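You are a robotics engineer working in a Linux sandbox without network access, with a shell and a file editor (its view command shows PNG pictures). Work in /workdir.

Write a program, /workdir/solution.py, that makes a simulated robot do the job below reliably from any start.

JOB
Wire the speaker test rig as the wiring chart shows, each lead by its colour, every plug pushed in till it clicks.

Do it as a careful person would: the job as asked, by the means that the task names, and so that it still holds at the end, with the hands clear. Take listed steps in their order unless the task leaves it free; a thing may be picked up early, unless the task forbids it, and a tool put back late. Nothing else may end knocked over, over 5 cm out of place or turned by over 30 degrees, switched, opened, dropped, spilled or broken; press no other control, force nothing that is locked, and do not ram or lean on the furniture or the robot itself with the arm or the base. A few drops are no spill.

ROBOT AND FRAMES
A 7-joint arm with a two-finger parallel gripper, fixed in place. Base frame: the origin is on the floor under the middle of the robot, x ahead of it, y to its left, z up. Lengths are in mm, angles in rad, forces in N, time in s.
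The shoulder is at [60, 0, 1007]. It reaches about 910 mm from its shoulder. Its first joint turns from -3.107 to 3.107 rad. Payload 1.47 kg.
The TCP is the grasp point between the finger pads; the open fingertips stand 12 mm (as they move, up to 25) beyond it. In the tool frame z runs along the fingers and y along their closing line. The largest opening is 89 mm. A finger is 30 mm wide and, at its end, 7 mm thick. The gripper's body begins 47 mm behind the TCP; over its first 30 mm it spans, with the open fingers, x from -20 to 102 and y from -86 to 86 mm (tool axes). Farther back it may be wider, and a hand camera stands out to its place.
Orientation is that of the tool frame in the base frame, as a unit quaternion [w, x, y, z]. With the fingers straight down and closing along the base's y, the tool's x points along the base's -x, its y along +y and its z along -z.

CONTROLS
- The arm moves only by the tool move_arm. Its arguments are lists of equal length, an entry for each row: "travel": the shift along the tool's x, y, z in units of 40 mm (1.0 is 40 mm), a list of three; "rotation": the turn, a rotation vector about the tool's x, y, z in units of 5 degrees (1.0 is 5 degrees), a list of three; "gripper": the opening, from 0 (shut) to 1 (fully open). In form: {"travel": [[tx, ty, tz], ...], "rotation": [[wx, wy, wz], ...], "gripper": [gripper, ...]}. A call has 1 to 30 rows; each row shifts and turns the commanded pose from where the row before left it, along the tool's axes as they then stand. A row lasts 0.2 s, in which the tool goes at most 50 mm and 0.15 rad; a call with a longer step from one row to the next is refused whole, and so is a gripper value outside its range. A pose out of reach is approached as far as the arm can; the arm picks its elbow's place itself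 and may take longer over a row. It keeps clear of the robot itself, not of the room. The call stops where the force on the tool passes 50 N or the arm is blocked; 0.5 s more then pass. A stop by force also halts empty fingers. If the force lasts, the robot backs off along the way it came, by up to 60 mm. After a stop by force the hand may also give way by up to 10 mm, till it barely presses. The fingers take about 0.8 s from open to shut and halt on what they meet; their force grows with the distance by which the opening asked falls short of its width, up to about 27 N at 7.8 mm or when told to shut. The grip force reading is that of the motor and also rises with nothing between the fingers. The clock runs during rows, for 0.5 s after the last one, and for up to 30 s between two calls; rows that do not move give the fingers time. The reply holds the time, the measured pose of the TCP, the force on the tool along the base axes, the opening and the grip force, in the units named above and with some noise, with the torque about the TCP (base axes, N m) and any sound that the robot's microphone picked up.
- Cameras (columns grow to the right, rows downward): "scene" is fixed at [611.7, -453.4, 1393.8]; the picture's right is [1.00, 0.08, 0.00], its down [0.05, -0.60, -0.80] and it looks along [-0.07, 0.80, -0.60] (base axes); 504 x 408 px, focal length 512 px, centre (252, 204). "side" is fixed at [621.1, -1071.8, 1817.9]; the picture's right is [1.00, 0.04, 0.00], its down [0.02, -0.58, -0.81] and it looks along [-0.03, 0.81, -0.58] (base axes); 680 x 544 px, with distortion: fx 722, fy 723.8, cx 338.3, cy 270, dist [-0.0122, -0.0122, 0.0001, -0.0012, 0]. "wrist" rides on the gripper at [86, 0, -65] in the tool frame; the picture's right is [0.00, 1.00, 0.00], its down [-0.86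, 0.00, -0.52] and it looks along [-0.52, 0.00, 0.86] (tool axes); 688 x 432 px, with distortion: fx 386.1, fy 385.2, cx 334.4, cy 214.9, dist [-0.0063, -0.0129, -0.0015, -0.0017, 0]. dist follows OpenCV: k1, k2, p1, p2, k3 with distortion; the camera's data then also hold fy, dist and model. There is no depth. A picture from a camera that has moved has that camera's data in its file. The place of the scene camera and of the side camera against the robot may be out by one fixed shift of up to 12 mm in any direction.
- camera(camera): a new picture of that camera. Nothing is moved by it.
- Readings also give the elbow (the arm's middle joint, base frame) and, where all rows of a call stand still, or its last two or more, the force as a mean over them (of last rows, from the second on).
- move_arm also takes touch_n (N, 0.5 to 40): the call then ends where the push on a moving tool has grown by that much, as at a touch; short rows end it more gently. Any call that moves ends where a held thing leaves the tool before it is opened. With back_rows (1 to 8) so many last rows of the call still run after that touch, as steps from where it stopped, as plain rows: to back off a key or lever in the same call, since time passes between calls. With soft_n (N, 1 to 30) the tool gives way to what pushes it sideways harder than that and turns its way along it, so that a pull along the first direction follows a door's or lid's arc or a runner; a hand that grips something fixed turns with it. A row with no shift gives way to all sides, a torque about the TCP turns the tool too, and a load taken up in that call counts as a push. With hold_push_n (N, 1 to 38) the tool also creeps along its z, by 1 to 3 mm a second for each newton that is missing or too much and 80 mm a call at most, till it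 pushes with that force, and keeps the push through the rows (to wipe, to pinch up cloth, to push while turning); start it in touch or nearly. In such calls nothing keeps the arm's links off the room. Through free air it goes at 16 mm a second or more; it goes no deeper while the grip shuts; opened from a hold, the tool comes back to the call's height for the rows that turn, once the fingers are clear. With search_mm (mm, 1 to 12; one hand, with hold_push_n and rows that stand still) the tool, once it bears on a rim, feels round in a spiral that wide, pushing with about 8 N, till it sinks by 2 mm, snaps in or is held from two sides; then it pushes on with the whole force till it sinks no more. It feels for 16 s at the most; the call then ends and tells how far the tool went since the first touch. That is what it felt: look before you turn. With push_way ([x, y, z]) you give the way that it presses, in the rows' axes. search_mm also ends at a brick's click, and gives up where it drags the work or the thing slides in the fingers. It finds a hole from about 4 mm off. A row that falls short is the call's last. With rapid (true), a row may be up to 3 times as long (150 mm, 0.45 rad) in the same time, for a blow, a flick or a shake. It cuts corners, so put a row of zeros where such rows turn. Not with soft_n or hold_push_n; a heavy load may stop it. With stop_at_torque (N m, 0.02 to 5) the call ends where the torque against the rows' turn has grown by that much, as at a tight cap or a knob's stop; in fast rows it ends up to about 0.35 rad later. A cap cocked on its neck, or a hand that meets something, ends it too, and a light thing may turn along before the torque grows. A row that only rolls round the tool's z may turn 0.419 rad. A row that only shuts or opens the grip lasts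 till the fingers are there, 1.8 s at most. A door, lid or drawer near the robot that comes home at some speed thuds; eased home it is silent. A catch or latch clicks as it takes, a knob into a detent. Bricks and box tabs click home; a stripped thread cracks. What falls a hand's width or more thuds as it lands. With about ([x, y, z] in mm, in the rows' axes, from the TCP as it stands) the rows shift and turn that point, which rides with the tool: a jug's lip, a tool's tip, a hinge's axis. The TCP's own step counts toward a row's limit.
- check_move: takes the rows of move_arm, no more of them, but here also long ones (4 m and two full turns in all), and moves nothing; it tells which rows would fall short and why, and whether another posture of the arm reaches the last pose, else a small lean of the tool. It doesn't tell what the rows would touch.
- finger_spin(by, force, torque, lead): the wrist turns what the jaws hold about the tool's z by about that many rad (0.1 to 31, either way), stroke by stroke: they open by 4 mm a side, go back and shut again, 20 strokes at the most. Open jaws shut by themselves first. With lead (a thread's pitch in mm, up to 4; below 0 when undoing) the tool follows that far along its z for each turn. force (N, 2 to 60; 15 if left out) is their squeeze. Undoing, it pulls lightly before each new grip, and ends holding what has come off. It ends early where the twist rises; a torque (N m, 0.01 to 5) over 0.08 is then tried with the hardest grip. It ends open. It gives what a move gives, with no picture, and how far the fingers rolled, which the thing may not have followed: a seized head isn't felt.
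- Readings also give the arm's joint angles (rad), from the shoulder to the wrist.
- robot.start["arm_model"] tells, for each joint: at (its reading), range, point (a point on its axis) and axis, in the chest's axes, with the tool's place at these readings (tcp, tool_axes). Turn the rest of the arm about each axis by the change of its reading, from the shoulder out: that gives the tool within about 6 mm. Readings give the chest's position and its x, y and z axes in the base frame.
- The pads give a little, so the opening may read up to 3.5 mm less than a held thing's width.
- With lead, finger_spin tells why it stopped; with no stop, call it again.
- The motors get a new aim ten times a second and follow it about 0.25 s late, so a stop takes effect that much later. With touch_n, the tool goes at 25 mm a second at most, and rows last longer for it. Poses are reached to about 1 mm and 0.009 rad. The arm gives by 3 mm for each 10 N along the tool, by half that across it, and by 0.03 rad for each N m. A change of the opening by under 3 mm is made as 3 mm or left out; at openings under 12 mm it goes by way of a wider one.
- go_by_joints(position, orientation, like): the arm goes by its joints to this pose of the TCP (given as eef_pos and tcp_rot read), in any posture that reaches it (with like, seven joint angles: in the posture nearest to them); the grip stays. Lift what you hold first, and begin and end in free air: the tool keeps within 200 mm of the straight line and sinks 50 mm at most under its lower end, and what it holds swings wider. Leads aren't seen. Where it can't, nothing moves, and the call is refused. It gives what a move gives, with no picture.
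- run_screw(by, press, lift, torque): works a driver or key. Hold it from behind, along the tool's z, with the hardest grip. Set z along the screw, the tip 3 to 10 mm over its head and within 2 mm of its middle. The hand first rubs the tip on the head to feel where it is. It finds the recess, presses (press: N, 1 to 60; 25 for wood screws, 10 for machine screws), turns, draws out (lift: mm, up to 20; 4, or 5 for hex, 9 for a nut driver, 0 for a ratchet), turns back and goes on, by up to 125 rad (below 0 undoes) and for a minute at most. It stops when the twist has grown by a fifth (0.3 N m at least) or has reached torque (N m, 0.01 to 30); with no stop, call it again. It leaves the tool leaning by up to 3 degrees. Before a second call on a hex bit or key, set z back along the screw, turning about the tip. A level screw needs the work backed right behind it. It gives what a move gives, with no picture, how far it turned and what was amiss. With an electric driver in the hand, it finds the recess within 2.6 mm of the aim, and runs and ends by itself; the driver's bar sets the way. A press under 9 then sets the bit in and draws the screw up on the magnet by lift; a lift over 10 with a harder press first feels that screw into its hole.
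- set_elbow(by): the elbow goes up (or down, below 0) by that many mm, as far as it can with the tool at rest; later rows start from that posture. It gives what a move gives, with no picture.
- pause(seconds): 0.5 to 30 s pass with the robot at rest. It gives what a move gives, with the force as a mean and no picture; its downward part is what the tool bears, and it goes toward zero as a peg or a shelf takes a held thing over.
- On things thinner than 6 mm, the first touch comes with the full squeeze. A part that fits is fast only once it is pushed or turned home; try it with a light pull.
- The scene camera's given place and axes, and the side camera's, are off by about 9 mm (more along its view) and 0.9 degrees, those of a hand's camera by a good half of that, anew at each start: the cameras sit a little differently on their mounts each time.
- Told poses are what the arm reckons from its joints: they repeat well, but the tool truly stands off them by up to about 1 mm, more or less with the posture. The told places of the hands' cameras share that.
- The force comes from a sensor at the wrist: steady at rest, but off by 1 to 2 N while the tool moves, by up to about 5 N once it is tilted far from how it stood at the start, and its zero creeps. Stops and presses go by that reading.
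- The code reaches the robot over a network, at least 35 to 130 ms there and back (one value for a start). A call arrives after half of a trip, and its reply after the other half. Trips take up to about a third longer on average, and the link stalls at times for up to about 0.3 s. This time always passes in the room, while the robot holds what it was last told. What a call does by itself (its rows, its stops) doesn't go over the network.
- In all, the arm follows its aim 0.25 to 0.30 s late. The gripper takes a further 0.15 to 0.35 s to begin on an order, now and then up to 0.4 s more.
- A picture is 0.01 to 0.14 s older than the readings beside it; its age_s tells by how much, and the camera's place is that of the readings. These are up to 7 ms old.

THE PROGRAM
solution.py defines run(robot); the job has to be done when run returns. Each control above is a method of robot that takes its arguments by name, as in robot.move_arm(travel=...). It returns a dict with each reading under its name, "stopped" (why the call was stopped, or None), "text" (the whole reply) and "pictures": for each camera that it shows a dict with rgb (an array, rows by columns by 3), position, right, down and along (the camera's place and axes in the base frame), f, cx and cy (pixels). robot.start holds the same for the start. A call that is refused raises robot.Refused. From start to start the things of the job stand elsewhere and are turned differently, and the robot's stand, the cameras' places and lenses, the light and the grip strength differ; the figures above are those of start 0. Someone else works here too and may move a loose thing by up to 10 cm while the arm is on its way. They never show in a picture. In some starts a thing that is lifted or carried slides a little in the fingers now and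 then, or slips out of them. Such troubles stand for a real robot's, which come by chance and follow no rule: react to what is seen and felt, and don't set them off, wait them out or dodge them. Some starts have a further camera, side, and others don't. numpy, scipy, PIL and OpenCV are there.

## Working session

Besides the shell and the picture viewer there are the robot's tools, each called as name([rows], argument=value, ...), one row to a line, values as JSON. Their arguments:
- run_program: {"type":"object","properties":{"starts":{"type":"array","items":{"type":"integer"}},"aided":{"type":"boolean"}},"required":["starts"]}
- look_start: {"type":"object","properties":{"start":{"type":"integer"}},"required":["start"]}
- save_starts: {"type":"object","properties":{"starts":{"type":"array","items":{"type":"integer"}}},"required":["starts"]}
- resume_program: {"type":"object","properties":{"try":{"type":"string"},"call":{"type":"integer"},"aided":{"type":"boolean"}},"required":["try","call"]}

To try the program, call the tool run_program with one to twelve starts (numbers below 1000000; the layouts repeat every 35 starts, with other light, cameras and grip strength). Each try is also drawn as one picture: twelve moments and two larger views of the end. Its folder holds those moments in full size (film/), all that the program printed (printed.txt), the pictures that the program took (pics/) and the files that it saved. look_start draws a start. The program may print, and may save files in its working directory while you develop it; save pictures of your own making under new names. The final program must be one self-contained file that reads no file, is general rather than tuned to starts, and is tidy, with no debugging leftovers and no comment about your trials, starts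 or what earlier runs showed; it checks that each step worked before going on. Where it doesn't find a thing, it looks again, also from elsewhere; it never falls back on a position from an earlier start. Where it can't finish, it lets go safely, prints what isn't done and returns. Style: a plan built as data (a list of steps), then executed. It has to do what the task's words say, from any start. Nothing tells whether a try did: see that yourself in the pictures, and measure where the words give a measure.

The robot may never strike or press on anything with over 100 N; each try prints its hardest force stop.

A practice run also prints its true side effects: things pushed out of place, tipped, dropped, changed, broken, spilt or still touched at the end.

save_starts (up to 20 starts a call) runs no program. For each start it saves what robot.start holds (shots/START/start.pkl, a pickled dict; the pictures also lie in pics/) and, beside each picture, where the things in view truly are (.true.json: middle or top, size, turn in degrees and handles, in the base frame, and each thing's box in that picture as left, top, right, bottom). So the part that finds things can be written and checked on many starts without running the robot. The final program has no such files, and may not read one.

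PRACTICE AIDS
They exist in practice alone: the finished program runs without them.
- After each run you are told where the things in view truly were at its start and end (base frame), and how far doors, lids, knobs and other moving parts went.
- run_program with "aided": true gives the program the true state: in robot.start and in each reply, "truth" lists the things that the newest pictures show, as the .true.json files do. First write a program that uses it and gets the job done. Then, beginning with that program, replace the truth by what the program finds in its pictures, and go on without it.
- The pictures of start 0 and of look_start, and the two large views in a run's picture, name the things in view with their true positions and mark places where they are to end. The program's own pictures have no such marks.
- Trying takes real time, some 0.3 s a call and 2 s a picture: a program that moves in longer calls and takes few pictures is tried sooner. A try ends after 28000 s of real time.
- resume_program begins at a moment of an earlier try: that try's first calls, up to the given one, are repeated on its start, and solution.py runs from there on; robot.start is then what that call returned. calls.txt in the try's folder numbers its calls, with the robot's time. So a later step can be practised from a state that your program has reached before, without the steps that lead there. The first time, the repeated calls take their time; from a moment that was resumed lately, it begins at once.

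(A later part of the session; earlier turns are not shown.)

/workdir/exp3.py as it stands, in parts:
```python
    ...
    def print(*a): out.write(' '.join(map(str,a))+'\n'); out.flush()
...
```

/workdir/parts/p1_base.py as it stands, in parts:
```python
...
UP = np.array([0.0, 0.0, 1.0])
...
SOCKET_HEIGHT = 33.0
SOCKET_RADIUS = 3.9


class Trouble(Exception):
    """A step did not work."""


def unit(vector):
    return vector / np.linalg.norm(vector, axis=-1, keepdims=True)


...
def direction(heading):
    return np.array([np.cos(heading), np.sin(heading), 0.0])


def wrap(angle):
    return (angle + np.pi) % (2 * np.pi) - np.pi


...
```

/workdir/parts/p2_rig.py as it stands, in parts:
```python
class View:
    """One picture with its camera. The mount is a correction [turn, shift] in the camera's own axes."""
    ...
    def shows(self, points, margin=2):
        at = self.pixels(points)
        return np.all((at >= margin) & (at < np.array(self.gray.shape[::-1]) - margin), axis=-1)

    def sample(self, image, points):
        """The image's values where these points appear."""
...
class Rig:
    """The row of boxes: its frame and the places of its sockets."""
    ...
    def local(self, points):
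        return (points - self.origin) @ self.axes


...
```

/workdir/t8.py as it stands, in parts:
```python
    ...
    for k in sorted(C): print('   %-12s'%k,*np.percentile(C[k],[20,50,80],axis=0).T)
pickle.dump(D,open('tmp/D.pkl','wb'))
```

```bash
cd /workdir && cat > parts/p3_plugs.py <<'EOF'


class Plug:
    """A plug's pose: the middle of its body's front and the way its pin points."""

    def __init__(self, front, axis, colour=None):
        self.front, self.axis, self.colour = front, axis, colour
        self.heading = np.arctan2(axis[1], axis[0])
        self.across = unit(np.cross(UP, axis))

    def at(self, s, t=0.0):
        s, t = np.broadcast_arrays(s, t)
        return self.front + s[..., None] * self.axis + t[..., None] * self.across

    def outline(self, view, rings):
        """The corners of a part's outline in a picture. The part is given as (s, radius) of its rings."""
        angles = (np.arange(8) + 0.5) * np.pi / 4
        spokes = np.cos(angles)[:, None] * self.across + np.sin(angles)[:, None] * np.cross(self.axis, self.across)
        pixels = view.pixels(np.concatenate([self.at(s) + spokes * radius / np.cos(np.pi / 8) for s, radius in rings]))
        return pixels[cv2.convexHull(pixels.astype(np.float32), returnPoints=False)[:, 0]]


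def cover(corners, pixels):
    """How far a convex outline covers each of these pixels, from 0 to 1."""
    normals = unit((np.roll(corners, -1, axis=0) - corners + 1e-9) @ np.array([[0.0, -1.0], [1.0, 0.0]]))
    return np.clip(0.5 - (pixels @ normals.T - np.sum(normals * corners, axis=1)).max(axis=-1) / 2, 0, 1)


def ramp(value, none, full):
    return np.clip((value - none) / (full - none), 0, 1).astype(np.float32)


class Scene:
    """One picture of the table, sorted into the leads' colours by how it differs from the wood."""

    def __init__(self, view, rig):
        self.view, self.rig = view, rig
        table = rig.at(np.arange(-400.0, 255.0, 5.0)[:, None], np.arange(-225.0, -10.0, 5.0), 0.0)
        shades = np.log(cv2.GaussianBlur(view.rgb, (0, 0), 0.7) + 4)
        shades -= np.median(view.sample(shades, table[view.shows(table)]), axis=0)
        warm, golden, light = shades[..., 0] - shades[..., 1], shades[..., 1] - shades[..., 2], shades.mean(axis=2)
        wide = cv2.medianBlur(np.clip(128 + 80 * light, 0, 255).astype(np.uint8), 91)
        light = light - np.clip((wide.astype(np.float32) - 128) / 80, -0.5, 0.5)
        cool = -warm - golden
        self.maps = {"red": ramp(warm, 0.2, 0.55), "blue": ramp(cool, 0.65, 1.05),
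                     "yellow": ramp(golden, 0.15, 0.45) * ramp(warm, 0.45, 0.3),
                     "white": ramp(cool, 0.1, 0.24) * ramp(cool, 0.75, 0.55) * ramp(light, -0.3, -0.05)}
        self.vivid = self.maps["red"] + self.maps["blue"] + self.maps["yellow"]
        self.black = ramp(light, -0.45, -0.85) * ramp(self.vivid, 0.8, 0.3)
        self.metal = ramp(light, -0.1, -0.3) * ramp(self.vivid, 0.8, 0.3)

    def likeness(self, colour, cones, headings):
        """How much a plug of this colour shows with its black cone at these places, at these headings."""
        axes = np.stack([np.cos(headings), np.sin(headings), 0 * headings], axis=-1)

        def share(image, along, aside):
            s, t = (grid.ravel()[:, None] for grid in np.meshgrid(along, aside))
            spots = cones[..., None, :] + (s - CONE_MIDDLE) * axes[..., None, :] + t * np.cross(UP, axes)[..., None, :]
            return (self.view.sample(image, spots) * self.view.shows(spots)).mean(axis=-1)

        paint, body = self.maps[colour], np.linspace(-26, -4, 6)
        flanks = np.minimum(share(paint, body, [-12.0, -14.0]), share(paint, body, [12.0, 14.0]))
        return ((share(paint, body, [-4.5, 0.0, 4.5]) - flanks) * share(self.black, [-37.0, -35.0, -33.0], [-1.0, 1.0])
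                * (0.7 + 0.3 * share(self.metal, np.linspace(12, 26, 4), [0.0]))
                * (1 - share(self.black, [-36.0, -30.0], [-11.0, 11.0])))

    def refine(self, plug):
        """Fit the outlines of body, cone and pin of a plug that lies flat."""
        box = self.view.pixels(plug.at(np.array([-46.0, 36.0])[:, None], np.array([-13.0, 13.0]))).reshape(-1, 2)
        inside = np.zeros(self.black.shape, np.uint8)
        cv2.fillConvexPoly(inside, np.round(box[[0, 1, 3, 2]]).astype(np.int32), 1)
        rows, columns = np.nonzero(inside)
        pixels = np.c_[columns, rows].astype(float)
        paint, black, metal = (image[rows, columns] for image in (self.maps[plug.colour], self.black, self.metal))
        cone_nearer = plug.axis @ (plug.front - self.view.place) > 0

        def moved(x):
            return Plug(plug.at(x[0], x[1]), direction(plug.heading + x[2] / 20), plug.colour)

        def misses(x):
            body, cone, pin = (cover(moved(x).outline(self.view, part), pixels) for part in (BODY, CONE, PIN))
            body, cone, pin = ((body * (1 - cone), cone, pin * (1 - body)) if cone_nearer else
                               (body * (1 - pin), cone * (1 - body), pin))
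            return np.r_[body - paint, cone - black, 0.5 * (pin - metal), x - x]

        return moved(least_squares(misses, np.zeros(3), diff_step=None, max_nfev=20, ftol=1e-5).x)

    def plugs(self, colour):
        """The plugs of this colour that lie on the table, the clearest first."""
        grid = self.rig.at(np.arange(-480.0, 290.0, 1.5), np.arange(-250.0, 30.0, 1.5)[:, None], PLUG_RADIUS)
        black = cv2.GaussianBlur(self.view.sample(self.black, grid) * self.view.shows(grid), (0, 0), 1.5)
        paint = cv2.blur(self.view.sample(self.maps[colour], grid), (17, 17))
        cones = grid[(black > 0.3) & (black >= cv2.dilate(black, np.ones((3, 3))) - 0.08) & (paint > 0.05)]
        if len(cones) == 0:
            return []
        headings = np.radians(np.arange(0.0, 360.0, 5.0))
        scores = self.likeness(colour, cones[:, None], headings)
        found = []
        while scores.max() > 0.35:
            number, way = np.unravel_index(scores.argmax(), scores.shape)
            axis = direction(headings[way])
            plug = self.refine(Plug(cones[number] - CONE_MIDDLE * axis, axis, colour))
            plug.score = scores.max()
            found.append(plug)
            scores[np.linalg.norm(cones - cones[number], axis=1) < 10] = 0
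        return found
EOF
python3 - <<'EOF'
s=open('/workdir/parts/p1_base.py').read()
s=s.replace('SOCKET_RADIUS = 3.9\n','''SOCKET_RADIUS = 3.9

PLUG_RADIUS = 7.0
PIN_LENGTH = 30.0
PIN = [(0.0, 3.1), (29.0, 3.1), (PIN_LENGTH, 2.2)]
BODY = [(-30.0, 6.3), (-29.3, PLUG_RADIUS), (-0.7, PLUG_RADIUS), (0.0, 6.3)]
CONE = [(-40.0, 2.9), (-30.0, 4.3)]
CONE_MIDDLE = -35.0
''')
open('/workdir/parts/p1_base.py','w').write(s)
EOF
cat > t9.py <<'EOF'
exec(''.join(open(f'parts/{p}.py').read() for p in ('p1_base','p2_rig','p3_plugs')))
import pickle,time
np.set_printoptions(suppress=True,linewidth=220,precision=1)
D=pickle.load(open('tmp/D.pkl','rb')); E=[]; miss=[]; false=[]; t0=time.time(); n=0
for run,(o,h,mount,L) in D.items():
    rig=Rig(o,h)
    for k,l in enumerate(L):
        if l['tag'] not in('cal','above'): continue
        v=View(l['pic'],mount); sc=Scene(v,rig)
        for col in sc.maps:
            n+=1; P=sc.plugs(col); T=[Plug(np.array(t['centre'])+5*direction(np.radians(t['yaw']+90)),direction(np.radians(t['yaw']+90))) for t in L[0]['truth']+l['truth'] if t['name']==col+' plug']
            for p in P:
                t=min(T,key=lambda t:np.linalg.norm(t.front-p.front)) if T else None
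                if t is None or np.linalg.norm(t.front-p.front)>8: false.append((run,k,col,round(p.score,2),rig.local(p.front).round().tolist()))
                else: d=p.at(-15)-t.at(-15); E.append([d@t.axis,d@t.across,np.degrees(wrap(p.heading-t.heading)),p.score,list(sc.maps).index(col)])
            for t in T:
                if v.shows(t.at(np.array([-42.,5])),6).all() and not any(np.linalg.norm(t.front-p.front)<8 for p in P): miss.append((run,k,col,tuple(v.pixels(t.front).round().tolist())))
E=np.array(E); print((time.time()-t0)/n,len(E))
for c in range(4): print(list(sc.maps)[c],*np.percentile(E[E[:,4]==c,:4]*[1,1,1,10],[0,5,50,95,100],axis=0).T)
print('false',false); print('miss',sorted(set(miss)))
EOF
python3 t9.py
```

```text
1.0482498695110452 493
red [-4.8 -3.  -0.2  4.8  6.7] [-11.5  -4.8  -0.7   2.6   5.6] [-53.8 -29.3   0.4  39.5  66.2] [ 3.6  3.9 10.  10.  10. ]
blue [-2.6 -1.6  0.1  5.5  7.5] [-2.4 -1.5  0.7  5.3 13.3] [-64.3 -54.2  -0.1   1.2   4.7] [ 3.6  3.8  9.7 10.  10. ]
yellow [-5.1 -3.7 -0.4  1.8  5.8] [-12.   -8.4  -1.2   0.5   3.1] [-30.4  -0.9   0.5  41.1  61.5] [ 3.6  4.3  9.9 10.  10. ]
white [-4.7 -2.   0.2  4.3  7.2] [-3.1 -2.3 -0.   3.   8.4] [-49.8 -36.6   0.1   1.4  37.6] [ 3.6  4.   9.5 10.  10. ]
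false [('006_start0', 1, 'blue', np.float32(0.65), [227.0, -93.0, 7.0]), ('006_start0', 1, 'blue', np.float32(0.58), [175.0, -113.0, 7.0]), ('006_start0', 1, 'blue', np.float32(0.38), [236.0, -96.0, 7.0]), ('006_start0', 1, 'blue', np.float32(0.38), [223.0, -59.0, 7.0]), ('006_start0', 1, 'white', np.float32(0.6), [-68.0, 52.0, 7.0]), ('006_start0', 1, 'white', np.float32(0.55), [68.0, 48.0, 7.0]), ('006_start0', 1, 'white', np.float32(0.54), [33.0, 7.0, 7.0]), ('006_start0', 1, 'white', np.float32(0.51), [-32.0, 6.0, 7.0]), ('006_start0', 1, 'white', np.float32(0.5), [298.0, 28.0, 7.0]), ('006_start0', 1, 'white', np.float32(0.45), [146.0, 40.0, 7.0]), ('006_start0', 1, 'white', np.float32(0.44), [28.0, 48.0, 7.0]), ('006_start0', 1, 'white', np.float32(0.44), [305.0, 34.0, 7.0]), ('006_start0', 1, 'white', np.float32(0.44), [105.0, 14.0, 7.0]), ('006_start0', 1, 'white', np.float32(0.43), [59.0, 20.0, 7.0]), ('006_start0', 1, 'white', np.float32(0.4), [-61.0, 29.0, 7.0]), ('006_start0', 1, 'white', np.float32(0.38), [-101.0, 57.0, 7.0]), ('006_start0', 1, 'white', np.float32(0.38), [-186.0, 45.0, 7.0]), ('006_start0', 1, 'white', np.float32(0.38), [60.0, 29.0, 7.0]), ('006_start0', 1, 'white', np.float32(0.36), [-59.0, 21.0, 7.0]), ('006_start0', 1, 'white', np.float32(0.35), [282.0, 12.0, 7.0]), ('006_start0', 2, 'red', np.float32(0.51), [-49.0, -118.0, 7.0]), ('006_start0', 2, 'red', np.float32(0.43), [21.0, -98.0, 7.0]), ('006_start0', 2, 'blue', np.float32(0.68), [201.0, -72.0, 7.0]), ('006_start0', 2, 'blue', np.float32(0.42), [176.0, -107.0, 7.0]), ('006_start0', 2, 'yellow', np.float32(0.6), [-95.0, -107.0, 7.0]), ('006_start0', 2, 'yellow', np.float32(0.44), [-150.0, -115.0, 7.0]), ('006_start0', 2, 'white', np.float32(0.73), [110.0, 17.0, 7.0]), ('006_start0',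 2, 'white', np.float32(0.62), [113.0, 18.0, 7.0]), ('006_start0', 2, 'white', np.float32(0.61), [108.0, 18.0, 7.0]), ('006_start0', 2, 'white', np.float32(0.58), [129.0, 8.0, 7.0]), ('006_start0', 2, 'white', np.float32(0.58), [205.0, 7.0, 7.0]), ('006_start0', 2, 'white', np.float32(0.56), [128.0, -80.0, 7.0]), ('006_start0', 2, 'white', np.float32(0.56), [111.0, 52.0, 7.0]), ('006_start0', 2, 'white', np.float32(0.54), [209.0, 57.0, 7.0]), ('006_start0', 2, 'white', np.float32(0.54), [117.0, 55.0, 7.0]), ('006_start0', 2, 'white', np.float32(0.53), [221.0, 21.0, 7.0]), ('006_start0', 2, 'white', np.float32(0.52), [196.0, 56.0, 7.0]), ('006_start0', 2, 'white', np.float32(0.49), [71.0, -66.0, 7.0]), ('006_start0', 2, 'white', np.float32(0.47), [263.0, -85.0, 7.0]), ('006_start0', 2, 'white', np.float32(0.46), [126.0, 59.0, 7.0]), ('006_start0', 2, 'white', np.float32(0.45), [225.0, 24.0, 7.0]), ('006_start0', 2, 'white', np.float32(0.44), [291.0, 46.0, 7.0]), ('006_start0', 2, 'white', np.float32(0.43), [71.0, 20.0, 7.0]), ('006_start0', 2, 'white', np.float32(0.42), [81.0, 39.0, 7.0]), ('006_start0', 2, 'white', np.float32(0.39), [230.0, 22.0, 7.0]), ('006_start0', 2, 'white', np.float32(0.38), [39.0, 15.0, 7.0]), ('006_start0', 2, 'white', np.float32(0.37), [-71.0, 21.0, 7.0]), ('006_start0', 3, 'yellow', np.float32(0.74), [-366.0, 29.0, 7.0]), ('006_start0', 3, 'yellow', np.float32(0.58), [-408.0, 26.0, 7.0]), ('006_start0', 3, 'yellow', np.float32(0.57), [-363.0, 40.0, 7.0]), ('006_start0', 3, 'yellow', np.float32(0.49), [-396.0, 17.0, 7.0]), ('006_start0', 3, 'white', np.float32(0.59), [-161.0, 20.0, 7.0]), ('006_start0', 3, 'white', np.float32(0.55), [19.0, 28.0, 7.0]), ('006_start0', 3, 'white', np.float32(0.55), [-78.0, 20.0, 7.0]), ('006_start0', 3, 'white', np.float32(0.54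), [-133.0, 3.0, 7.0]), ('006_start0', 3, 'white', np.float32(0.54), [-158.0, 13.0, 7.0]), ('006_start0', 3, 'white', np.float32(0.53), [-162.0, 29.0, 7.0]), ('006_start0', 3, 'white', np.float32(0.49), [-106.0, 4.0, 7.0]), ('006_start0', 3, 'white', np.float32(0.48), [-46.0, 15.0, 7.0]), ('006_start0', 3, 'white', np.float32(0.48), [-80.0, 14.0, 7.0]), ('006_start0', 3, 'white', np.float32(0.46), [-77.0, 29.0, 7.0]), ('006_start0', 3, 'white', np.float32(0.46), [-158.0, 50.0, 7.0]), ('006_start0', 3, 'white', np.float32(0.44), [-52.0, 18.0, 7.0]), ('006_start0', 3, 'white', np.float32(0.35), [-10.0, 13.0, 7.0]), ('006_start0', 4, 'red', np.float32(0.58), [8.0, -124.0, 7.0]), ('006_start0', 4, 'red', np.float32(0.47), [-47.0, -118.0, 7.0]), ('006_start0', 4, 'white', np.float32(0.84), [185.0, 61.0, 7.0]), ('006_start0', 4, 'white', np.float32(0.75), [107.0, 14.0, 7.0]), ('006_start0', 4, 'white', np.float32(0.73), [190.0, 55.0, 7.0]), ('006_start0', 4, 'white', np.float32(0.67), [113.0, 16.0, 7.0]), ('006_start0', 4, 'white', np.float32(0.64), [187.0, 50.0, 7.0]), ('006_start0', 4, 'white', np.float32(0.62), [118.0, 63.0, 7.0]), ('006_start0', 4, 'white', np.float32(0.59), [64.0, -92.0, 7.0]), ('006_start0', 4, 'white', np.float32(0.58), [119.0, -89.0, 7.0]), ('006_start0', 4, 'white', np.float32(0.58), [37.0, 15.0, 7.0]), ('006_start0', 4, 'white', np.float32(0.58), [89.0, 27.0, 7.0]), ('006_start0', 4, 'white', np.float32(0.53), [-134.0, 4.0, 7.0]), ('006_start0', 4, 'white', np.float32(0.53), [114.0, 59.0, 7.0]), ('006_start0', 4, 'white', np.float32(0.52), [123.0, 6.0, 7.0]), ('006_start0', 4, 'white', np.float32(0.51), [181.0, 42.0, 7.0]), ('006_start0', 4, 'white', np.float32(0.49), [52.0, 26.0, 7.0]), ('006_start0', 4, 'white', np.float32(0.44), [-31.0, 52.0, 7.0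]), ('006_start0', 4, 'white', np.float32(0.41), [-111.0, 34.0, 7.0]), ('006_start0', 4, 'white', np.float32(0.4), [-72.0, 58.0, 7.0]), ('006_start0', 4, 'white', np.float32(0.39), [125.0, -93.0, 7.0]), ('006_start0', 4, 'white', np.float32(0.37), [-30.0, 32.0, 7.0]), ('006_start0', 4, 'white', np.float32(0.36), [-133.0, 5.0, 7.0]), ('006_start0', 4, 'white', np.float32(0.36), [73.0, -59.0, 7.0]), ('006_start0', 4, 'white', np.float32(0.35), [-164.0, 63.0, 7.0]), ('006_start0', 5, 'yellow', np.float32(0.51), [-94.0, -104.0, 7.0]), ('006_start0', 5, 'white', np.float32(0.83), [60.0, 24.0, 7.0]), ('006_start0', 5, 'white', np.float32(0.71), [-62.0, 25.0, 7.0]), ('006_start0', 5, 'white', np.float32(0.65), [-60.0, 18.0, 7.0]), ('006_start0', 5, 'white', np.float32(0.62), [59.0, 15.0, 7.0]), ('006_start0', 5, 'white', np.float32(0.61), [105.0, 15.0, 7.0]), ('006_start0', 5, 'white', np.float32(0.56), [32.0, 4.0, 7.0]), ('006_start0', 5, 'white', np.float32(0.54), [52.0, 13.0, 7.0]), ('006_start0', 5, 'white', np.float32(0.54), [-53.0, 14.0, 7.0]), ('006_start0', 5, 'white', np.float32(0.53), [62.0, 28.0, 7.0]), ('006_start0', 5, 'white', np.float32(0.53), [119.0, -89.0, 7.0]), ('006_start0', 5, 'white', np.float32(0.53), [-35.0, 3.0, 7.0]), ('006_start0', 5, 'white', np.float32(0.52), [30.0, 15.0, 7.0]), ('006_start0', 5, 'white', np.float32(0.5), [138.0, 22.0, 7.0]), ('006_start0', 5, 'white', np.float32(0.47), [113.0, 5.0, 7.0]), ('006_start0', 5, 'white', np.float32(0.47), [-86.0, 16.0, 7.0]), ('006_start0', 5, 'white', np.float32(0.46), [-63.0, 29.0, 7.0]), ('006_start0', 5, 'white', np.float32(0.44), [-94.0, 16.0, 7.0]), ('006_start0', 5, 'white', np.float32(0.41), [184.0, 23.0, 7.0]), ('006_start0', 5, 'white', np.float32(0.4), [134.0, 16.0, 7.0]), ('006_start0', 5, 'white',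 np.float32(0.4), [124.0, -55.0, 7.0]), ('006_start0', 5, 'white', np.float32(0.4), [121.0, 8.0, 7.0]), ('006_start0', 5, 'white', np.float32(0.39), [39.0, 5.0, 7.0]), ('006_start0', 5, 'white', np.float32(0.39), [-55.0, 36.0, 7.0]), ('006_start0', 5, 'white', np.float32(0.38), [54.0, 38.0, 7.0]), ('006_start0', 5, 'white', np.float32(0.38), [93.0, 18.0, 7.0]), ('006_start0', 5, 'white', np.float32(0.37), [-98.0, 30.0, 7.0]), ('006_start0', 5, 'white', np.float32(0.36), [192.0, 27.0, 7.0]), ('006_start0', 5, 'white', np.float32(0.35), [-41.0, 6.0, 7.0]), ('006_start0', 5, 'white', np.float32(0.35), [160.0, 70.0, 7.0]), ('006_start0', 5, 'white', np.float32(0.35), [125.0, 11.0, 7.0]), ('006_start0', 6, 'white', np.float32(0.58), [-63.0, 22.0, 7.0]), ('006_start0', 6, 'white', np.float32(0.57), [59.0, 23.0, 7.0]), ('006_start0', 6, 'white', np.float32(0.55), [57.0, 15.0, 7.0]), ('006_start0', 6, 'white', np.float32(0.54), [-59.0, 15.0, 7.0]), ('006_start0', 6, 'white', np.float32(0.5), [48.0, 14.0, 7.0]), ('006_start0', 6, 'white', np.float32(0.48), [59.0, 29.0, 7.0]), ('006_start0', 6, 'white', np.float32(0.47), [121.0, -89.0, 7.0]), ('006_start0', 6, 'white', np.float32(0.44), [-64.0, 30.0, 7.0]), ('006_start0', 6, 'white', np.float32(0.43), [32.0, 4.0, 7.0]), ('006_start0', 6, 'white', np.float32(0.43), [-51.0, 13.0, 7.0]), ('006_start0', 6, 'white', np.float32(0.42), [-117.0, 25.0, 7.0]), ('006_start0', 6, 'white', np.float32(0.42), [105.0, 14.0, 7.0]), ('006_start0', 6, 'white', np.float32(0.41), [26.0, 15.0, 7.0]), ('006_start0', 6, 'white', np.float32(0.41), [-36.0, 4.0, 7.0]), ('006_start0', 6, 'white', np.float32(0.4), [37.0, 14.0, 7.0]), ('006_start0', 6, 'white', np.float32(0.39), [88.0, 18.0, 7.0]), ('006_start0', 6, 'white', np.float32(0.38), [231.0, 13.0, 7.0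]), ('006_start0', 6, 'white', np.float32(0.37), [271.0, 43.0, 7.0]), ('006_start0', 6, 'white', np.float32(0.36), [177.0, 29.0, 7.0]), ('006_start0', 6, 'white', np.float32(0.36), [132.0, 16.0, 7.0]), ('006_start0', 7, 'blue', np.float32(0.65), [228.0, -94.0, 7.0]), ('006_start0', 7, 'blue', np.float32(0.43), [223.0, -60.0, 7.0]), ('006_start0', 7, 'white', np.float32(0.39), [80.0, 23.0, 7.0]), ('006_start0', 7, 'white', np.float32(0.35), [100.0, 4.0, 7.0]), ('006_start0', 8, 'red', np.float32(0.4), [9.0, -125.0, 7.0]), ('006_start0', 8, 'blue', np.float32(0.68), [228.0, -94.0, 7.0]), ('006_start0', 8, 'blue', np.float32(0.43), [224.0, -60.0, 7.0]), ('006_start0', 8, 'white', np.float32(0.41), [79.0, 24.0, 7.0]), ('006_start0', 8, 'white', np.float32(0.37), [121.0, 16.0, 7.0]), ('006_start0', 8, 'white', np.float32(0.35), [101.0, 4.0, 7.0]), ('006_start0', 9, 'blue', np.float32(0.72), [228.0, -94.0, 7.0]), ('006_start0', 9, 'blue', np.float32(0.43), [225.0, -60.0, 7.0]), ('006_start0', 9, 'white', np.float32(0.38), [80.0, 22.0, 7.0]), ('006_start0', 9, 'white', np.float32(0.37), [79.0, 29.0, 7.0]), ('006_start0', 10, 'yellow', np.float32(0.5), [-146.0, -113.0, 7.0]), ('006_start0', 10, 'white', np.float32(0.6), [119.0, -88.0, 7.0]), ('006_start0', 10, 'white', np.float32(0.54), [59.0, 20.0, 7.0]), ('006_start0', 10, 'white', np.float32(0.54), [135.0, 19.0, 7.0]), ('006_start0', 10, 'white', np.float32(0.53), [60.0, 29.0, 7.0]), ('006_start0', 10, 'white', np.float32(0.52), [88.0, 16.0, 7.0]), ('006_start0', 10, 'white', np.float32(0.49), [-58.0, 21.0, 7.0]), ('006_start0', 10, 'white', np.float32(0.46), [58.0, 16.0, 7.0]), ('006_start0', 10, 'white', np.float32(0.44), [-31.0, 3.0, 7.0]), ('006_start0', 10, 'white', np.float32(0.43), [159.0, 11.0, 7.0]), ('006_start0', 10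, 'white', np.float32(0.42), [-56.0, 16.0, 7.0]), ('006_start0', 10, 'white', np.float32(0.42), [115.0, 3.0, 7.0]), ('006_start0', 10, 'white', np.float32(0.42), [31.0, -0.0, 7.0]), ('006_start0', 10, 'white', np.float32(0.42), [131.0, 14.0, 7.0]), ('006_start0', 10, 'white', np.float32(0.4), [106.0, 17.0, 7.0]), ('006_start0', 10, 'white', np.float32(0.4), [172.0, 11.0, 7.0]), ('006_start0', 10, 'white', np.float32(0.4), [-59.0, 28.0, 7.0]), ('006_start0', 10, 'white', np.float32(0.37), [175.0, 27.0, 7.0]), ('006_start0', 10, 'white', np.float32(0.36), [214.0, 16.0, 7.0]), ('006_start0', 10, 'white', np.float32(0.36), [233.0, 31.0, 7.0]), ('006_start0', 10, 'white', np.float32(0.35), [48.0, 14.0, 7.0]), ('006_start0', 10, 'white', np.float32(0.35), [-44.0, 15.0, 7.0]), ('006_start0', 11, 'red', np.float32(0.69), [7.0, -125.0, 7.0]), ('006_start0', 11, 'red', np.float32(0.5), [-48.0, -119.0, 7.0]), ('006_start0', 11, 'red', np.float32(0.48), [-37.0, -84.0, 7.0]), ('006_start0', 11, 'red', np.float32(0.37), [19.0, -94.0, 7.0]), ('006_start0', 11, 'yellow', np.float32(0.48), [-405.0, 28.0, 7.0]), ('006_start0', 11, 'white', np.float32(0.83), [-105.0, 23.0, 7.0]), ('006_start0', 11, 'white', np.float32(0.83), [-128.0, 23.0, 7.0]), ('006_start0', 11, 'white', np.float32(0.77), [36.0, 9.0, 7.0]), ('006_start0', 11, 'white', np.float32(0.76), [38.0, 5.0, 7.0]), ('006_start0', 11, 'white', np.float32(0.61), [-104.0, 6.0, 7.0]), ('006_start0', 11, 'white', np.float32(0.53), [-184.0, 22.0, 7.0]), ('006_start0', 11, 'white', np.float32(0.49), [-24.0, 27.0, 7.0]), ('006_start0', 11, 'white', np.float32(0.49), [-76.0, 19.0, 7.0]), ('006_start0', 11, 'white', np.float32(0.45), [81.0, 24.0, 7.0]), ('006_start0', 11, 'white', np.float32(0.45), [-80.0, 15.0, 7.0]), ('006_start0', 11, 'white',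 np.float32(0.4), [-111.0, 16.0, 7.0]), ('006_start0', 11, 'white', np.float32(0.38), [71.0, 19.0, 7.0]), ('006_start0', 11, 'white', np.float32(0.38), [-156.0, 15.0, 7.0]), ('006_start0', 11, 'white', np.float32(0.38), [-117.0, 15.0, 7.0]), ('006_start0', 11, 'white', np.float32(0.36), [-131.0, 5.0, 7.0]), ('006_start0', 12, 'red', np.float32(0.65), [7.0, -126.0, 7.0]), ('006_start0', 12, 'red', np.float32(0.54), [-48.0, -119.0, 7.0]), ('006_start0', 12, 'blue', np.float32(0.36), [-56.0, -4.0, 7.0]), ('006_start0', 12, 'yellow', np.float32(0.42), [-96.0, -110.0, 7.0]), ('006_start0', 12, 'yellow', np.float32(0.35), [-407.0, 28.0, 7.0]), ('006_start0', 12, 'white', np.float32(0.88), [-106.0, 19.0, 7.0]), ('006_start0', 12, 'white', np.float32(0.82), [-18.0, 24.0, 7.0]), ('006_start0', 12, 'white', np.float32(0.64), [29.0, 23.0, 7.0]), ('006_start0', 12, 'white', np.float32(0.59), [9.0, 22.0, 7.0]), ('006_start0', 12, 'white', np.float32(0.54), [35.0, 11.0, 7.0]), ('006_start0', 12, 'white', np.float32(0.51), [-109.0, 16.0, 7.0]), ('006_start0', 12, 'white', np.float32(0.49), [-136.0, 20.0, 7.0]), ('006_start0', 12, 'white', np.float32(0.48), [-159.0, 14.0, 7.0]), ('006_start0', 12, 'white', np.float32(0.46), [-112.0, 15.0, 7.0]), ('006_start0', 12, 'white', np.float32(0.46), [-18.0, 15.0, 7.0]), ('006_start0', 12, 'white', np.float32(0.4), [-126.0, 14.0, 7.0]), ('006_start0', 12, 'white', np.float32(0.39), [64.0, 18.0, 7.0]), ('006_start0', 12, 'white', np.float32(0.38), [-34.0, 10.0, 7.0]), ('006_start0', 12, 'white', np.float32(0.37), [-134.0, 25.0, 7.0]), ('006_start0', 12, 'white', np.float32(0.37), [73.0, 22.0, 7.0]), ('006_start0', 12, 'white', np.float32(0.36), [4.0, 16.0, 7.0]), ('006_start0', 13, 'red', np.float32(0.69), [7.0, -126.0, 7.0]), ('006_start0', 13, 'red',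 np.float32(0.57), [-48.0, -119.0, 7.0]), ('006_start0< truncated 95275 characters >, 7.0]), ('011_start0', 2, 'white', np.float32(0.7), [106.0, 17.0, 7.0]), ('011_start0', 2, 'white', np.float32(0.61), [186.0, 59.0, 7.0]), ('011_start0', 2, 'white', np.float32(0.55), [174.0, 55.0, 7.0]), ('011_start0', 2, 'white', np.float32(0.51), [98.0, 57.0, 7.0]), ('011_start0', 2, 'white', np.float32(0.5), [168.0, 49.0, 7.0]), ('011_start0', 2, 'white', np.float32(0.5), [91.0, 52.0, 7.0]), ('011_start0', 2, 'white', np.float32(0.49), [66.0, 24.0, 7.0]), ('011_start0', 2, 'white', np.float32(0.49), [73.0, -61.0, 7.0]), ('011_start0', 2, 'white', np.float32(0.46), [66.0, 16.0, 7.0]), ('011_start0', 2, 'white', np.float32(0.45), [131.0, -65.0, 7.0]), ('011_start0', 2, 'white', np.float32(0.41), [35.0, 15.0, 7.0]), ('011_start0', 2, 'white', np.float32(0.41), [135.0, 32.0, 7.0]), ('011_start0', 2, 'white', np.float32(0.41), [64.0, -91.0, 7.0]), ('011_start0', 2, 'white', np.float32(0.36), [-44.0, 17.0, 7.0]), ('011_start0', 3, 'yellow', np.float32(0.82), [-409.0, 34.0, 7.0]), ('011_start0', 3, 'yellow', np.float32(0.59), [-359.0, 38.0, 7.0]), ('011_start0', 3, 'yellow', np.float32(0.59), [-405.0, 25.0, 7.0]), ('011_start0', 3, 'white', np.float32(0.67), [-80.0, 18.0, 7.0]), ('011_start0', 3, 'white', np.float32(0.59), [-163.0, 22.0, 7.0]), ('011_start0', 3, 'white', np.float32(0.57), [-52.0, 15.0, 7.0]), ('011_start0', 3, 'white', np.float32(0.56), [-83.0, 14.0, 7.0]), ('011_start0', 3, 'white', np.float32(0.55), [-79.0, 24.0, 7.0]), ('011_start0', 3, 'white', np.float32(0.53), [-161.0, 15.0, 7.0]), ('011_start0', 3, 'white', np.float32(0.52), [-135.0, 3.0, 7.0]), ('011_start0', 3, 'white', np.float32(0.51), [-42.0, 15.0, 7.0]), ('011_start0', 3, 'white', np.float32(0.5), [-53.0, 22.0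, 7.0]), ('011_start0', 3, 'white', np.float32(0.48), [44.0, 22.0, 7.0]), ('011_start0', 3, 'white', np.float32(0.45), [41.0, 15.0, 7.0]), ('011_start0', 3, 'white', np.float32(0.44), [-166.0, 26.0, 7.0]), ('011_start0', 3, 'white', np.float32(0.43), [-107.0, 4.0, 7.0]), ('011_start0', 3, 'white', np.float32(0.41), [-90.0, 32.0, 7.0]), ('011_start0', 3, 'white', np.float32(0.4), [-141.0, 4.0, 7.0]), ('011_start0', 3, 'white', np.float32(0.4), [34.0, 12.0, 7.0]), ('011_start0', 3, 'white', np.float32(0.4), [-54.0, 26.0, 7.0]), ('011_start0', 3, 'white', np.float32(0.38), [-150.0, 7.0, 7.0]), ('011_start0', 3, 'white', np.float32(0.36), [-20.0, 14.0, 7.0]), ('011_start0', 4, 'red', np.float32(0.38), [8.0, -123.0, 7.0]), ('011_start0', 4, 'blue', np.float32(0.41), [180.0, -106.0, 7.0]), ('011_start0', 4, 'white', np.float32(0.83), [204.0, 60.0, 7.0]), ('011_start0', 4, 'white', np.float32(0.73), [198.0, 57.0, 7.0]), ('011_start0', 4, 'white', np.float32(0.72), [108.0, 15.0, 7.0]), ('011_start0', 4, 'white', np.float32(0.63), [187.0, 52.0, 7.0]), ('011_start0', 4, 'white', np.float32(0.61), [66.0, -91.0, 7.0]), ('011_start0', 4, 'white', np.float32(0.61), [111.0, 61.0, 7.0]), ('011_start0', 4, 'white', np.float32(0.61), [120.0, -89.0, 7.0]), ('011_start0', 4, 'white', np.float32(0.54), [36.0, 15.0, 7.0]), ('011_start0', 4, 'white', np.float32(0.53), [181.0, 48.0, 7.0]), ('011_start0', 4, 'white', np.float32(0.51), [174.0, 40.0, 7.0]), ('011_start0', 4, 'white', np.float32(0.51), [104.0, 56.0, 7.0]), ('011_start0', 4, 'white', np.float32(0.5), [47.0, 7.0, 7.0]), ('011_start0', 4, 'white', np.float32(0.47), [88.0, 28.0, 7.0]), ('011_start0', 4, 'white', np.float32(0.46), [-26.0, 5.0, 7.0]), ('011_start0', 4, 'white', np.float32(0.44), [124.0, -56.0, 7.0]), ('011_start0', 4, 'white',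 np.float32(0.4), [-0.0, 7.0, 7.0]), ('011_start0', 4, 'white', np.float32(0.38), [126.0, -92.0, 7.0]), ('011_start0', 4, 'white', np.float32(0.38), [50.0, 25.0, 7.0]), ('011_start0', 4, 'white', np.float32(0.35), [-176.0, 62.0, 7.0]), ('011_start0', 5, 'yellow', np.float32(0.47), [-95.0, -105.0, 7.0]), ('011_start0', 5, 'white', np.float32(0.78), [61.0, 24.0, 7.0]), ('011_start0', 5, 'white', np.float32(0.74), [-60.0, 20.0, 7.0]), ('011_start0', 5, 'white', np.float32(0.72), [58.0, 15.0, 7.0]), ('011_start0', 5, 'white', np.float32(0.71), [105.0, 14.0, 7.0]), ('011_start0', 5, 'white', np.float32(0.68), [-62.0, 26.0, 7.0]), ('011_start0', 5, 'white', np.float32(0.64), [181.0, 26.0, 7.0]), ('011_start0', 5, 'white', np.float32(0.63), [31.0, 3.0, 7.0]), ('011_start0', 5, 'white', np.float32(0.62), [-58.0, 13.0, 7.0]), ('011_start0', 5, 'white', np.float32(0.57), [62.0, 28.0, 7.0]), ('011_start0', 5, 'white', np.float32(0.57), [114.0, 4.0, 7.0]), ('011_start0', 5, 'white', np.float32(0.57), [120.0, -89.0, 7.0]), ('011_start0', 5, 'white', np.float32(0.57), [50.0, 12.0, 7.0]), ('011_start0', 5, 'white', np.float32(0.56), [-32.0, 3.0, 7.0]), ('011_start0', 5, 'white', np.float32(0.51), [-86.0, 15.0, 7.0]), ('011_start0', 5, 'white', np.float32(0.51), [-47.0, 12.0, 7.0]), ('011_start0', 5, 'white', np.float32(0.51), [-92.0, 17.0, 7.0]), ('011_start0', 5, 'white', np.float32(0.49), [-169.0, 26.0, 7.0]), ('011_start0', 5, 'white', np.float32(0.48), [32.0, 14.0, 7.0]), ('011_start0', 5, 'white', np.float32(0.48), [138.0, 22.0, 7.0]), ('011_start0', 5, 'white', np.float32(0.47), [121.0, 7.0, 7.0]), ('011_start0', 5, 'white', np.float32(0.45), [-101.0, 17.0, 7.0]), ('011_start0', 5, 'white', np.float32(0.44), [126.0, -55.0, 7.0]), ('011_start0', 5, 'white', np.float32(0.44), [42.0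, 6.0, 7.0]), ('011_start0', 5, 'white', np.float32(0.43), [133.0, 14.0, 7.0]), ('011_start0', 5, 'white', np.float32(0.43), [65.0, -92.0, 7.0]), ('011_start0', 5, 'white', np.float32(0.43), [-147.0, 5.0, 7.0]), ('011_start0', 5, 'white', np.float32(0.4), [-54.0, 30.0, 7.0]), ('011_start0', 5, 'white', np.float32(0.4), [123.0, 19.0, 7.0]), ('011_start0', 5, 'white', np.float32(0.39), [-200.0, 61.0, 7.0]), ('011_start0', 5, 'white', np.float32(0.39), [54.0, 36.0, 7.0]), ('011_start0', 5, 'white', np.float32(0.38), [-56.0, 37.0, 7.0]), ('011_start0', 5, 'white', np.float32(0.38), [125.0, 11.0, 7.0]), ('011_start0', 5, 'white', np.float32(0.37), [-185.0, 40.0, 7.0]), ('011_start0', 5, 'white', np.float32(0.37), [93.0, 15.0, 7.0]), ('011_start0', 5, 'white', np.float32(0.37), [-119.0, 16.0, 7.0]), ('011_start0', 5, 'white', np.float32(0.37), [-112.0, 35.0, 7.0]), ('011_start0', 6, 'blue', np.float32(0.41), [-100.0, 61.0, 7.0]), ('011_start0', 6, 'white', np.float32(0.66), [58.0, 18.0, 7.0]), ('011_start0', 6, 'white', np.float32(0.59), [53.0, 13.0, 7.0]), ('011_start0', 6, 'white', np.float32(0.59), [-62.0, 18.0, 7.0]), ('011_start0', 6, 'white', np.float32(0.56), [-57.0, 13.0, 7.0]), ('011_start0', 6, 'white', np.float32(0.53), [60.0, 24.0, 7.0]), ('011_start0', 6, 'white', np.float32(0.52), [220.0, 11.0, 7.0]), ('011_start0', 6, 'white', np.float32(0.5), [280.0, 53.0, 7.0]), ('011_start0', 6, 'white', np.float32(0.49), [32.0, 3.0, 7.0]), ('011_start0', 6, 'white', np.float32(0.49), [20.0, 14.0, 7.0]), ('011_start0', 6, 'white', np.float32(0.48), [42.0, 13.0, 7.0]), ('011_start0', 6, 'white', np.float32(0.46), [135.0, 19.0, 7.0]), ('011_start0', 6, 'white', np.float32(0.45), [30.0, 14.0, 7.0]), ('011_start0', 6, 'white', np.float32(0.45), [-65.0, 24.0, 7.0]), ('011_start0',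 6, 'white', np.float32(0.42), [22.0, 14.0, 7.0]), ('011_start0', 6, 'white', np.float32(0.41), [104.0, 13.0, 7.0]), ('011_start0', 6, 'white', np.float32(0.41), [115.0, 4.0, 7.0]), ('011_start0', 6, 'white', np.float32(0.41), [288.0, 60.0, 7.0]), ('011_start0', 6, 'white', np.float32(0.4), [86.0, 16.0, 7.0]), ('011_start0', 6, 'white', np.float32(0.39), [-36.0, 3.0, 7.0]), ('011_start0', 6, 'white', np.float32(0.39), [122.0, -87.0, 7.0]), ('011_start0', 6, 'white', np.float32(0.39), [130.0, 13.0, 7.0]), ('011_start0', 6, 'white', np.float32(0.38), [-115.0, 24.0, 7.0]), ('011_start0', 6, 'white', np.float32(0.36), [168.0, 15.0, 7.0]), ('011_start0', 6, 'white', np.float32(0.36), [177.0, 29.0, 7.0]), ('011_start0', 6, 'white', np.float32(0.36), [161.0, 14.0, 7.0]), ('011_start0', 7, 'red', np.float32(0.41), [7.0, -123.0, 7.0]), ('011_start0', 7, 'blue', np.float32(0.69), [227.0, -93.0, 7.0]), ('011_start0', 7, 'white', np.float32(0.63), [78.0, 22.0, 7.0]), ('011_start0', 7, 'white', np.float32(0.6), [124.0, 13.0, 7.0]), ('011_start0', 7, 'white', np.float32(0.58), [47.0, 15.0, 7.0]), ('011_start0', 7, 'white', np.float32(0.53), [35.0, 26.0, 7.0]), ('011_start0', 7, 'white', np.float32(0.53), [52.0, 17.0, 7.0]), ('011_start0', 7, 'white', np.float32(0.52), [120.0, 24.0, 7.0]), ('011_start0', 7, 'white', np.float32(0.49), [156.0, 20.0, 7.0]), ('011_start0', 7, 'white', np.float32(0.46), [36.0, 16.0, 7.0]), ('011_start0', 7, 'white', np.float32(0.44), [269.0, -24.0, 7.0]), ('011_start0', 7, 'white', np.float32(0.44), [158.0, 17.0, 7.0]), ('011_start0', 7, 'white', np.float32(0.44), [80.0, 14.0, 7.0]), ('011_start0', 7, 'white', np.float32(0.44), [108.0, 3.0, 7.0]), ('011_start0', 7, 'white', np.float32(0.43), [44.0, 28.0, 7.0]), ('011_start0', 7, 'white', np.float32(0.42), [159.0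, 29.0, 7.0]), ('011_start0', 7, 'white', np.float32(0.42), [101.0, 3.0, 7.0]), ('011_start0', 7, 'white', np.float32(0.4), [33.0, 32.0, 7.0]), ('011_start0', 7, 'white', np.float32(0.37), [168.0, 16.0, 7.0]), ('011_start0', 7, 'white', np.float32(0.37), [243.0, 17.0, 7.0]), ('011_start0', 7, 'white', np.float32(0.36), [25.0, 16.0, 7.0]), ('011_start0', 8, 'red', np.float32(0.43), [10.0, -124.0, 7.0]), ('011_start0', 8, 'red', np.float32(0.4), [-0.0, -97.0, 7.0]), ('011_start0', 8, 'yellow', np.float32(0.55), [-418.0, 29.0, 7.0]), ('011_start0', 8, 'yellow', np.float32(0.52), [-419.0, 27.0, 7.0]), ('011_start0', 8, 'yellow', np.float32(0.48), [-104.0, -85.0, 7.0]), ('011_start0', 8, 'white', np.float32(0.59), [45.0, 15.0, 7.0]), ('011_start0', 8, 'white', np.float32(0.53), [150.0, 15.0, 7.0]), ('011_start0', 8, 'white', np.float32(0.52), [37.0, 16.0, 7.0]), ('011_start0', 8, 'white', np.float32(0.51), [171.0, 5.0, 7.0]), ('011_start0', 8, 'white', np.float32(0.5), [146.0, 24.0, 7.0]), ('011_start0', 8, 'white', np.float32(0.49), [46.0, 14.0, 7.0]), ('011_start0', 8, 'white', np.float32(0.47), [107.0, 11.0, 7.0]), ('011_start0', 8, 'white', np.float32(0.46), [166.0, 6.0, 7.0]), ('011_start0', 8, 'white', np.float32(0.46), [96.0, 13.0, 7.0]), ('011_start0', 8, 'white', np.float32(0.45), [27.0, 17.0, 7.0]), ('011_start0', 8, 'white', np.float32(0.43), [-35.0, 16.0, 7.0]), ('011_start0', 8, 'white', np.float32(0.4), [97.0, -5.0, 7.0]), ('011_start0', 8, 'white', np.float32(0.4), [123.0, 13.0, 7.0]), ('011_start0', 8, 'white', np.float32(0.39), [6.0, 17.0, 7.0]), ('011_start0', 8, 'white', np.float32(0.39), [-42.0, 14.0, 7.0]), ('011_start0', 8, 'white', np.float32(0.38), [159.0, 12.0, 7.0]), ('011_start0', 8, 'white', np.float32(0.38), [-72.0, 20.0, 7.0]), ('011_start0', 8,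 'white', np.float32(0.37), [-116.0, 61.0, 7.0]), ('011_start0', 8, 'white', np.float32(0.37), [55.0, -59.0, 7.0]), ('011_start0', 8, 'white', np.float32(0.36), [110.0, -55.0, 7.0]), ('011_start0', 8, 'white', np.float32(0.36), [-124.0, 21.0, 7.0]), ('011_start0', 8, 'white', np.float32(0.35), [-140.0, 22.0, 7.0]), ('011_start0', 8, 'white', np.float32(0.35), [-120.0, 67.0, 7.0]), ('011_start0', 9, 'yellow', np.float32(0.76), [-384.0, 46.0, 7.0]), ('011_start0', 9, 'yellow', np.float32(0.63), [-377.0, 56.0, 7.0]), ('011_start0', 9, 'yellow', np.float32(0.62), [-405.0, 28.0, 7.0]), ('011_start0', 9, 'yellow', np.float32(0.61), [-148.0, -114.0, 7.0]), ('011_start0', 9, 'yellow', np.float32(0.55), [-386.0, 44.0, 7.0]), ('011_start0', 9, 'white', np.float32(0.7), [105.0, 6.0, 7.0]), ('011_start0', 9, 'white', np.float32(0.63), [49.0, 8.0, 7.0]), ('011_start0', 9, 'white', np.float32(0.58), [-217.0, 65.0, 7.0]), ('011_start0', 9, 'white', np.float32(0.54), [28.0, 4.0, 7.0]), ('011_start0', 9, 'white', np.float32(0.47), [175.0, 6.0, 7.0]), ('011_start0', 9, 'white', np.float32(0.44), [-82.0, 37.0, 7.0]), ('011_start0', 9, 'white', np.float32(0.44), [111.0, 6.0, 7.0]), ('011_start0', 9, 'white', np.float32(0.42), [-85.0, 62.0, 7.0]), ('011_start0', 9, 'white', np.float32(0.41), [105.0, 6.0, 7.0]), ('011_start0', 9, 'white', np.float32(0.4), [-38.0, 6.0, 7.0]), ('011_start0', 9, 'white', np.float32(0.4), [-209.0, 59.0, 7.0]), ('011_start0', 9, 'white', np.float32(0.39), [-196.0, 33.0, 7.0]), ('011_start0', 9, 'white', np.float32(0.39), [-188.0, 38.0, 7.0]), ('011_start0', 9, 'white', np.float32(0.38), [182.0, 4.0, 7.0]), ('011_start0', 9, 'white', np.float32(0.37), [134.0, 43.0, 7.0]), ('011_start0', 10, 'yellow', np.float32(0.51), [-150.0, -114.0, 7.0]), ('011_start0', 10, 'white',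 np.float32(0.59), [119.0, -88.0, 7.0]), ('011_start0', 10, 'white', np.float32(0.57), [58.0, 18.0, 7.0]), ('011_start0', 10, 'white', np.float32(0.55), [59.0, 28.0, 7.0]), ('011_start0', 10, 'white', np.float32(0.54), [134.0, 21.0, 7.0]), ('011_start0', 10, 'white', np.float32(0.5), [89.0, 14.0, 7.0]), ('011_start0', 10, 'white', np.float32(0.47), [131.0, 14.0, 7.0]), ('011_start0', 10, 'white', np.float32(0.46), [53.0, 14.0, 7.0]), ('011_start0', 10, 'white', np.float32(0.46), [163.0, 12.0, 7.0]), ('011_start0', 10, 'white', np.float32(0.46), [106.0, 20.0, 7.0]), ('011_start0', 10, 'white', np.float32(0.46), [-33.0, 4.0, 7.0]), ('011_start0', 10, 'white', np.float32(0.45), [-58.0, 19.0, 7.0]), ('011_start0', 10, 'white', np.float32(0.43), [32.0, 4.0, 7.0]), ('011_start0', 10, 'white', np.float32(0.41), [124.0, 13.0, 7.0]), ('011_start0', 10, 'white', np.float32(0.4), [114.0, 4.0, 7.0]), ('011_start0', 10, 'white', np.float32(0.39), [161.0, 17.0, 7.0]), ('011_start0', 10, 'white', np.float32(0.38), [231.0, 29.0, 7.0]), ('011_start0', 10, 'white', np.float32(0.38), [-61.0, 27.0, 7.0]), ('011_start0', 10, 'white', np.float32(0.37), [206.0, 16.0, 7.0]), ('011_start0', 10, 'white', np.float32(0.36), [-54.0, 15.0, 7.0]), ('011_start0', 10, 'white', np.float32(0.36), [190.0, 16.0, 7.0]), ('011_start0', 11, 'red', np.float32(0.46), [8.0, -124.0, 7.0]), ('011_start0', 11, 'yellow', np.float32(0.5), [-374.0, 53.0, 7.0]), ('011_start0', 11, 'white', np.float32(0.53), [75.0, 43.0, 7.0]), ('011_start0', 11, 'white', np.float32(0.52), [-54.0, 22.0, 7.0]), ('011_start0', 11, 'white', np.float32(0.5), [63.0, 17.0, 7.0]), ('011_start0', 11, 'white', np.float32(0.48), [47.0, 5.0, 7.0]), ('011_start0', 11, 'white', np.float32(0.46), [-53.0, 16.0, 7.0]), ('011_start0', 11, 'white', np.float32(0.44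), [72.0, 39.0, 7.0]), ('011_start0', 11, 'white', np.float32(0.43), [-81.0, 22.0, 7.0]), ('011_start0', 11, 'white', np.float32(0.43), [66.0, 25.0, 7.0]), ('011_start0', 11, 'white', np.float32(0.39), [-140.0, 20.0, 7.0]), ('011_start0', 11, 'white', np.float32(0.39), [90.0, 63.0, 7.0]), ('011_start0', 11, 'white', np.float32(0.39), [-43.0, 15.0, 7.0]), ('011_start0', 11, 'white', np.float32(0.39), [58.0, 11.0, 7.0])]
miss [('006_start10', 2, 'blue', (75.0, 317.0)), ('006_start10', 2, 'blue', (79.0, 298.0)), ('006_start9', 12, 'yellow', (258.0, 352.0)), ('006_start9', 13, 'yellow', (342.0, 339.0)), ('008_start15', 12, 'yellow', (285.0, 332.0))]
```

```bash
cd /workdir && python3 - <<'EOF'
s=open('parts/p3_plugs.py').read()
a=s.index('    def plugs(self')
s=s[:a]+'''    def plugs(self, colour):
        """The plugs of this colour that lie on the table, the clearest first."""
        grid = self.rig.at(np.arange(-480.0, 290.0, 1.5), np.arange(-250.0, -6.0, 1.5)[:, None], PLUG_RADIUS)
        black = cv2.GaussianBlur(self.view.sample(self.black, grid) * self.view.shows(grid), (0, 0), 1.5)
        paint = cv2.blur(self.view.sample(self.maps[colour], grid), (17, 17))
        cones = grid[(black > 0.3) & (black >= cv2.dilate(black, np.ones((3, 3))) - 0.08) & (paint > 0.05)]
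        if len(cones) == 0:
            return []
        headings = np.radians(np.arange(0.0, 360.0, 5.0))
        bodies = cones[:, None] + 20 * np.array([direction(heading) for heading in headings])
        scores = self.likeness(colour, cones[:, None], headings) * (self.rig.local(bodies)[..., 1] < -6)
        found = []
        while scores.max() > 0.55 and len(found) < 3:
            number, way = np.unravel_index(scores.argmax(), scores.shape)
            axis = direction(headings[way])
            found.append(self.refine(Plug(cones[number] - CONE_MIDDLE * axis, axis, colour)))
            found[-1].score = scores.max()
            scores[np.linalg.norm(cones - cones[number], axis=1) < 8] = 0
            for s in (-25.0, -15.0, -5.0):
                scores[np.linalg.norm(bodies - found[-1].at(s), axis=2) < 11] = 0
        return found
'''
s=s.replace('''        self.vivid = self.maps["red"] + self.maps["blue"] + self.maps["yellow"]
        self.black = ramp(light, -0.45, -0.85) * ramp(self.vivid, 0.8, 0.3)
        self.metal = ramp(light, -0.1, -0.3) * ramp(self.vivid, 0.8, 0.3)''','''        dull = ramp(self.maps["red"] + self.maps["blue"] + self.maps["yellow"], 0.8, 0.3)
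        self.black, self.metal = ramp(light, -0.45, -0.85) * dull, ramp(light, -0.1, -0.3) * dull''')
s=s.replace("0.5 * (pin - metal), x - x]","0.5 * (pin - metal)]").replace("diff_step=None, ","")
open('parts/p3_plugs.py','w').write(s)
EOF
sed -i "s/^print('false'.*/print('false',len(false),[(a[4:],b,c,float('%.2f'%d),e) for a,b,c,d,e in false][:12]); print('miss',len(set(miss)),sorted(set(miss))[:8])/" t9.py; python3 t9.py | head -c 3000
```

```text
0.21634529787918616 390
red [-4.8 -3.3 -0.4  1.2  5.4] [-6.  -3.3 -0.5  1.6  1.9] [-3.7 -1.   0.3  1.5 26.4] [ 6.2  7.9 10.  10.  10. ]
blue [-2.3 -1.5 -0.   2.2  5.5] [-2.4 -1.6  0.3  2.4  6.5] [-64.3 -10.2   0.2   1.3   4.7] [ 5.7  5.8 10.  10.  10. ]
yellow [-5.1 -4.1 -0.4  0.6  1.1] [-5.8 -3.8 -0.9  0.5  1.1] [-2.9 -0.8  0.3  1.7  4.9] [ 6.   7.1 10.  10.  10. ]
white [-4.7 -2.2  0.2  1.3  3.5] [-3.1 -2.5 -0.3  2.1  4.4] [-46.1  -1.7   0.2   1.4   1.8] [ 5.7  6.8 10.  10.  10. ]
false 10 [('start0', 2, 'blue', 0.68, [201.0, -72.0, 7.0]), ('start9', 2, 'blue', 0.74, [163.0, -68.0, 7.0]), ('start9', 7, 'blue', 0.57, [238.0, -63.0, 7.0]), ('start9', 9, 'blue', 0.56, [238.0, -62.0, 7.0]), ('start9', 10, 'blue', 0.56, [238.0, -62.0, 7.0]), ('start10', 2, 'blue', 0.85, [150.0, -60.0, 7.0]), ('start10', 2, 'blue', 0.84, [201.0, -37.0, 7.0]), ('start10', 7, 'white', 0.55, [286.0, -17.0, 7.0]), ('start4', 5, 'yellow', 0.6, [-108.0, -122.0, 7.0]), ('start4', 7, 'white', 0.57, [266.0, -23.0, 7.0])]
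miss 6 [('006_start10', 2, 'blue', (75.0, 317.0)), ('006_start10', 2, 'blue', (79.0, 298.0)), ('006_start9', 2, 'blue', (67.0, 298.0)), ('006_start9', 12, 'yellow', (258.0, 352.0)), ('006_start9', 13, 'yellow', (342.0, 339.0)), ('008_start15', 12, 'yellow', (285.0, 332.0))]
```

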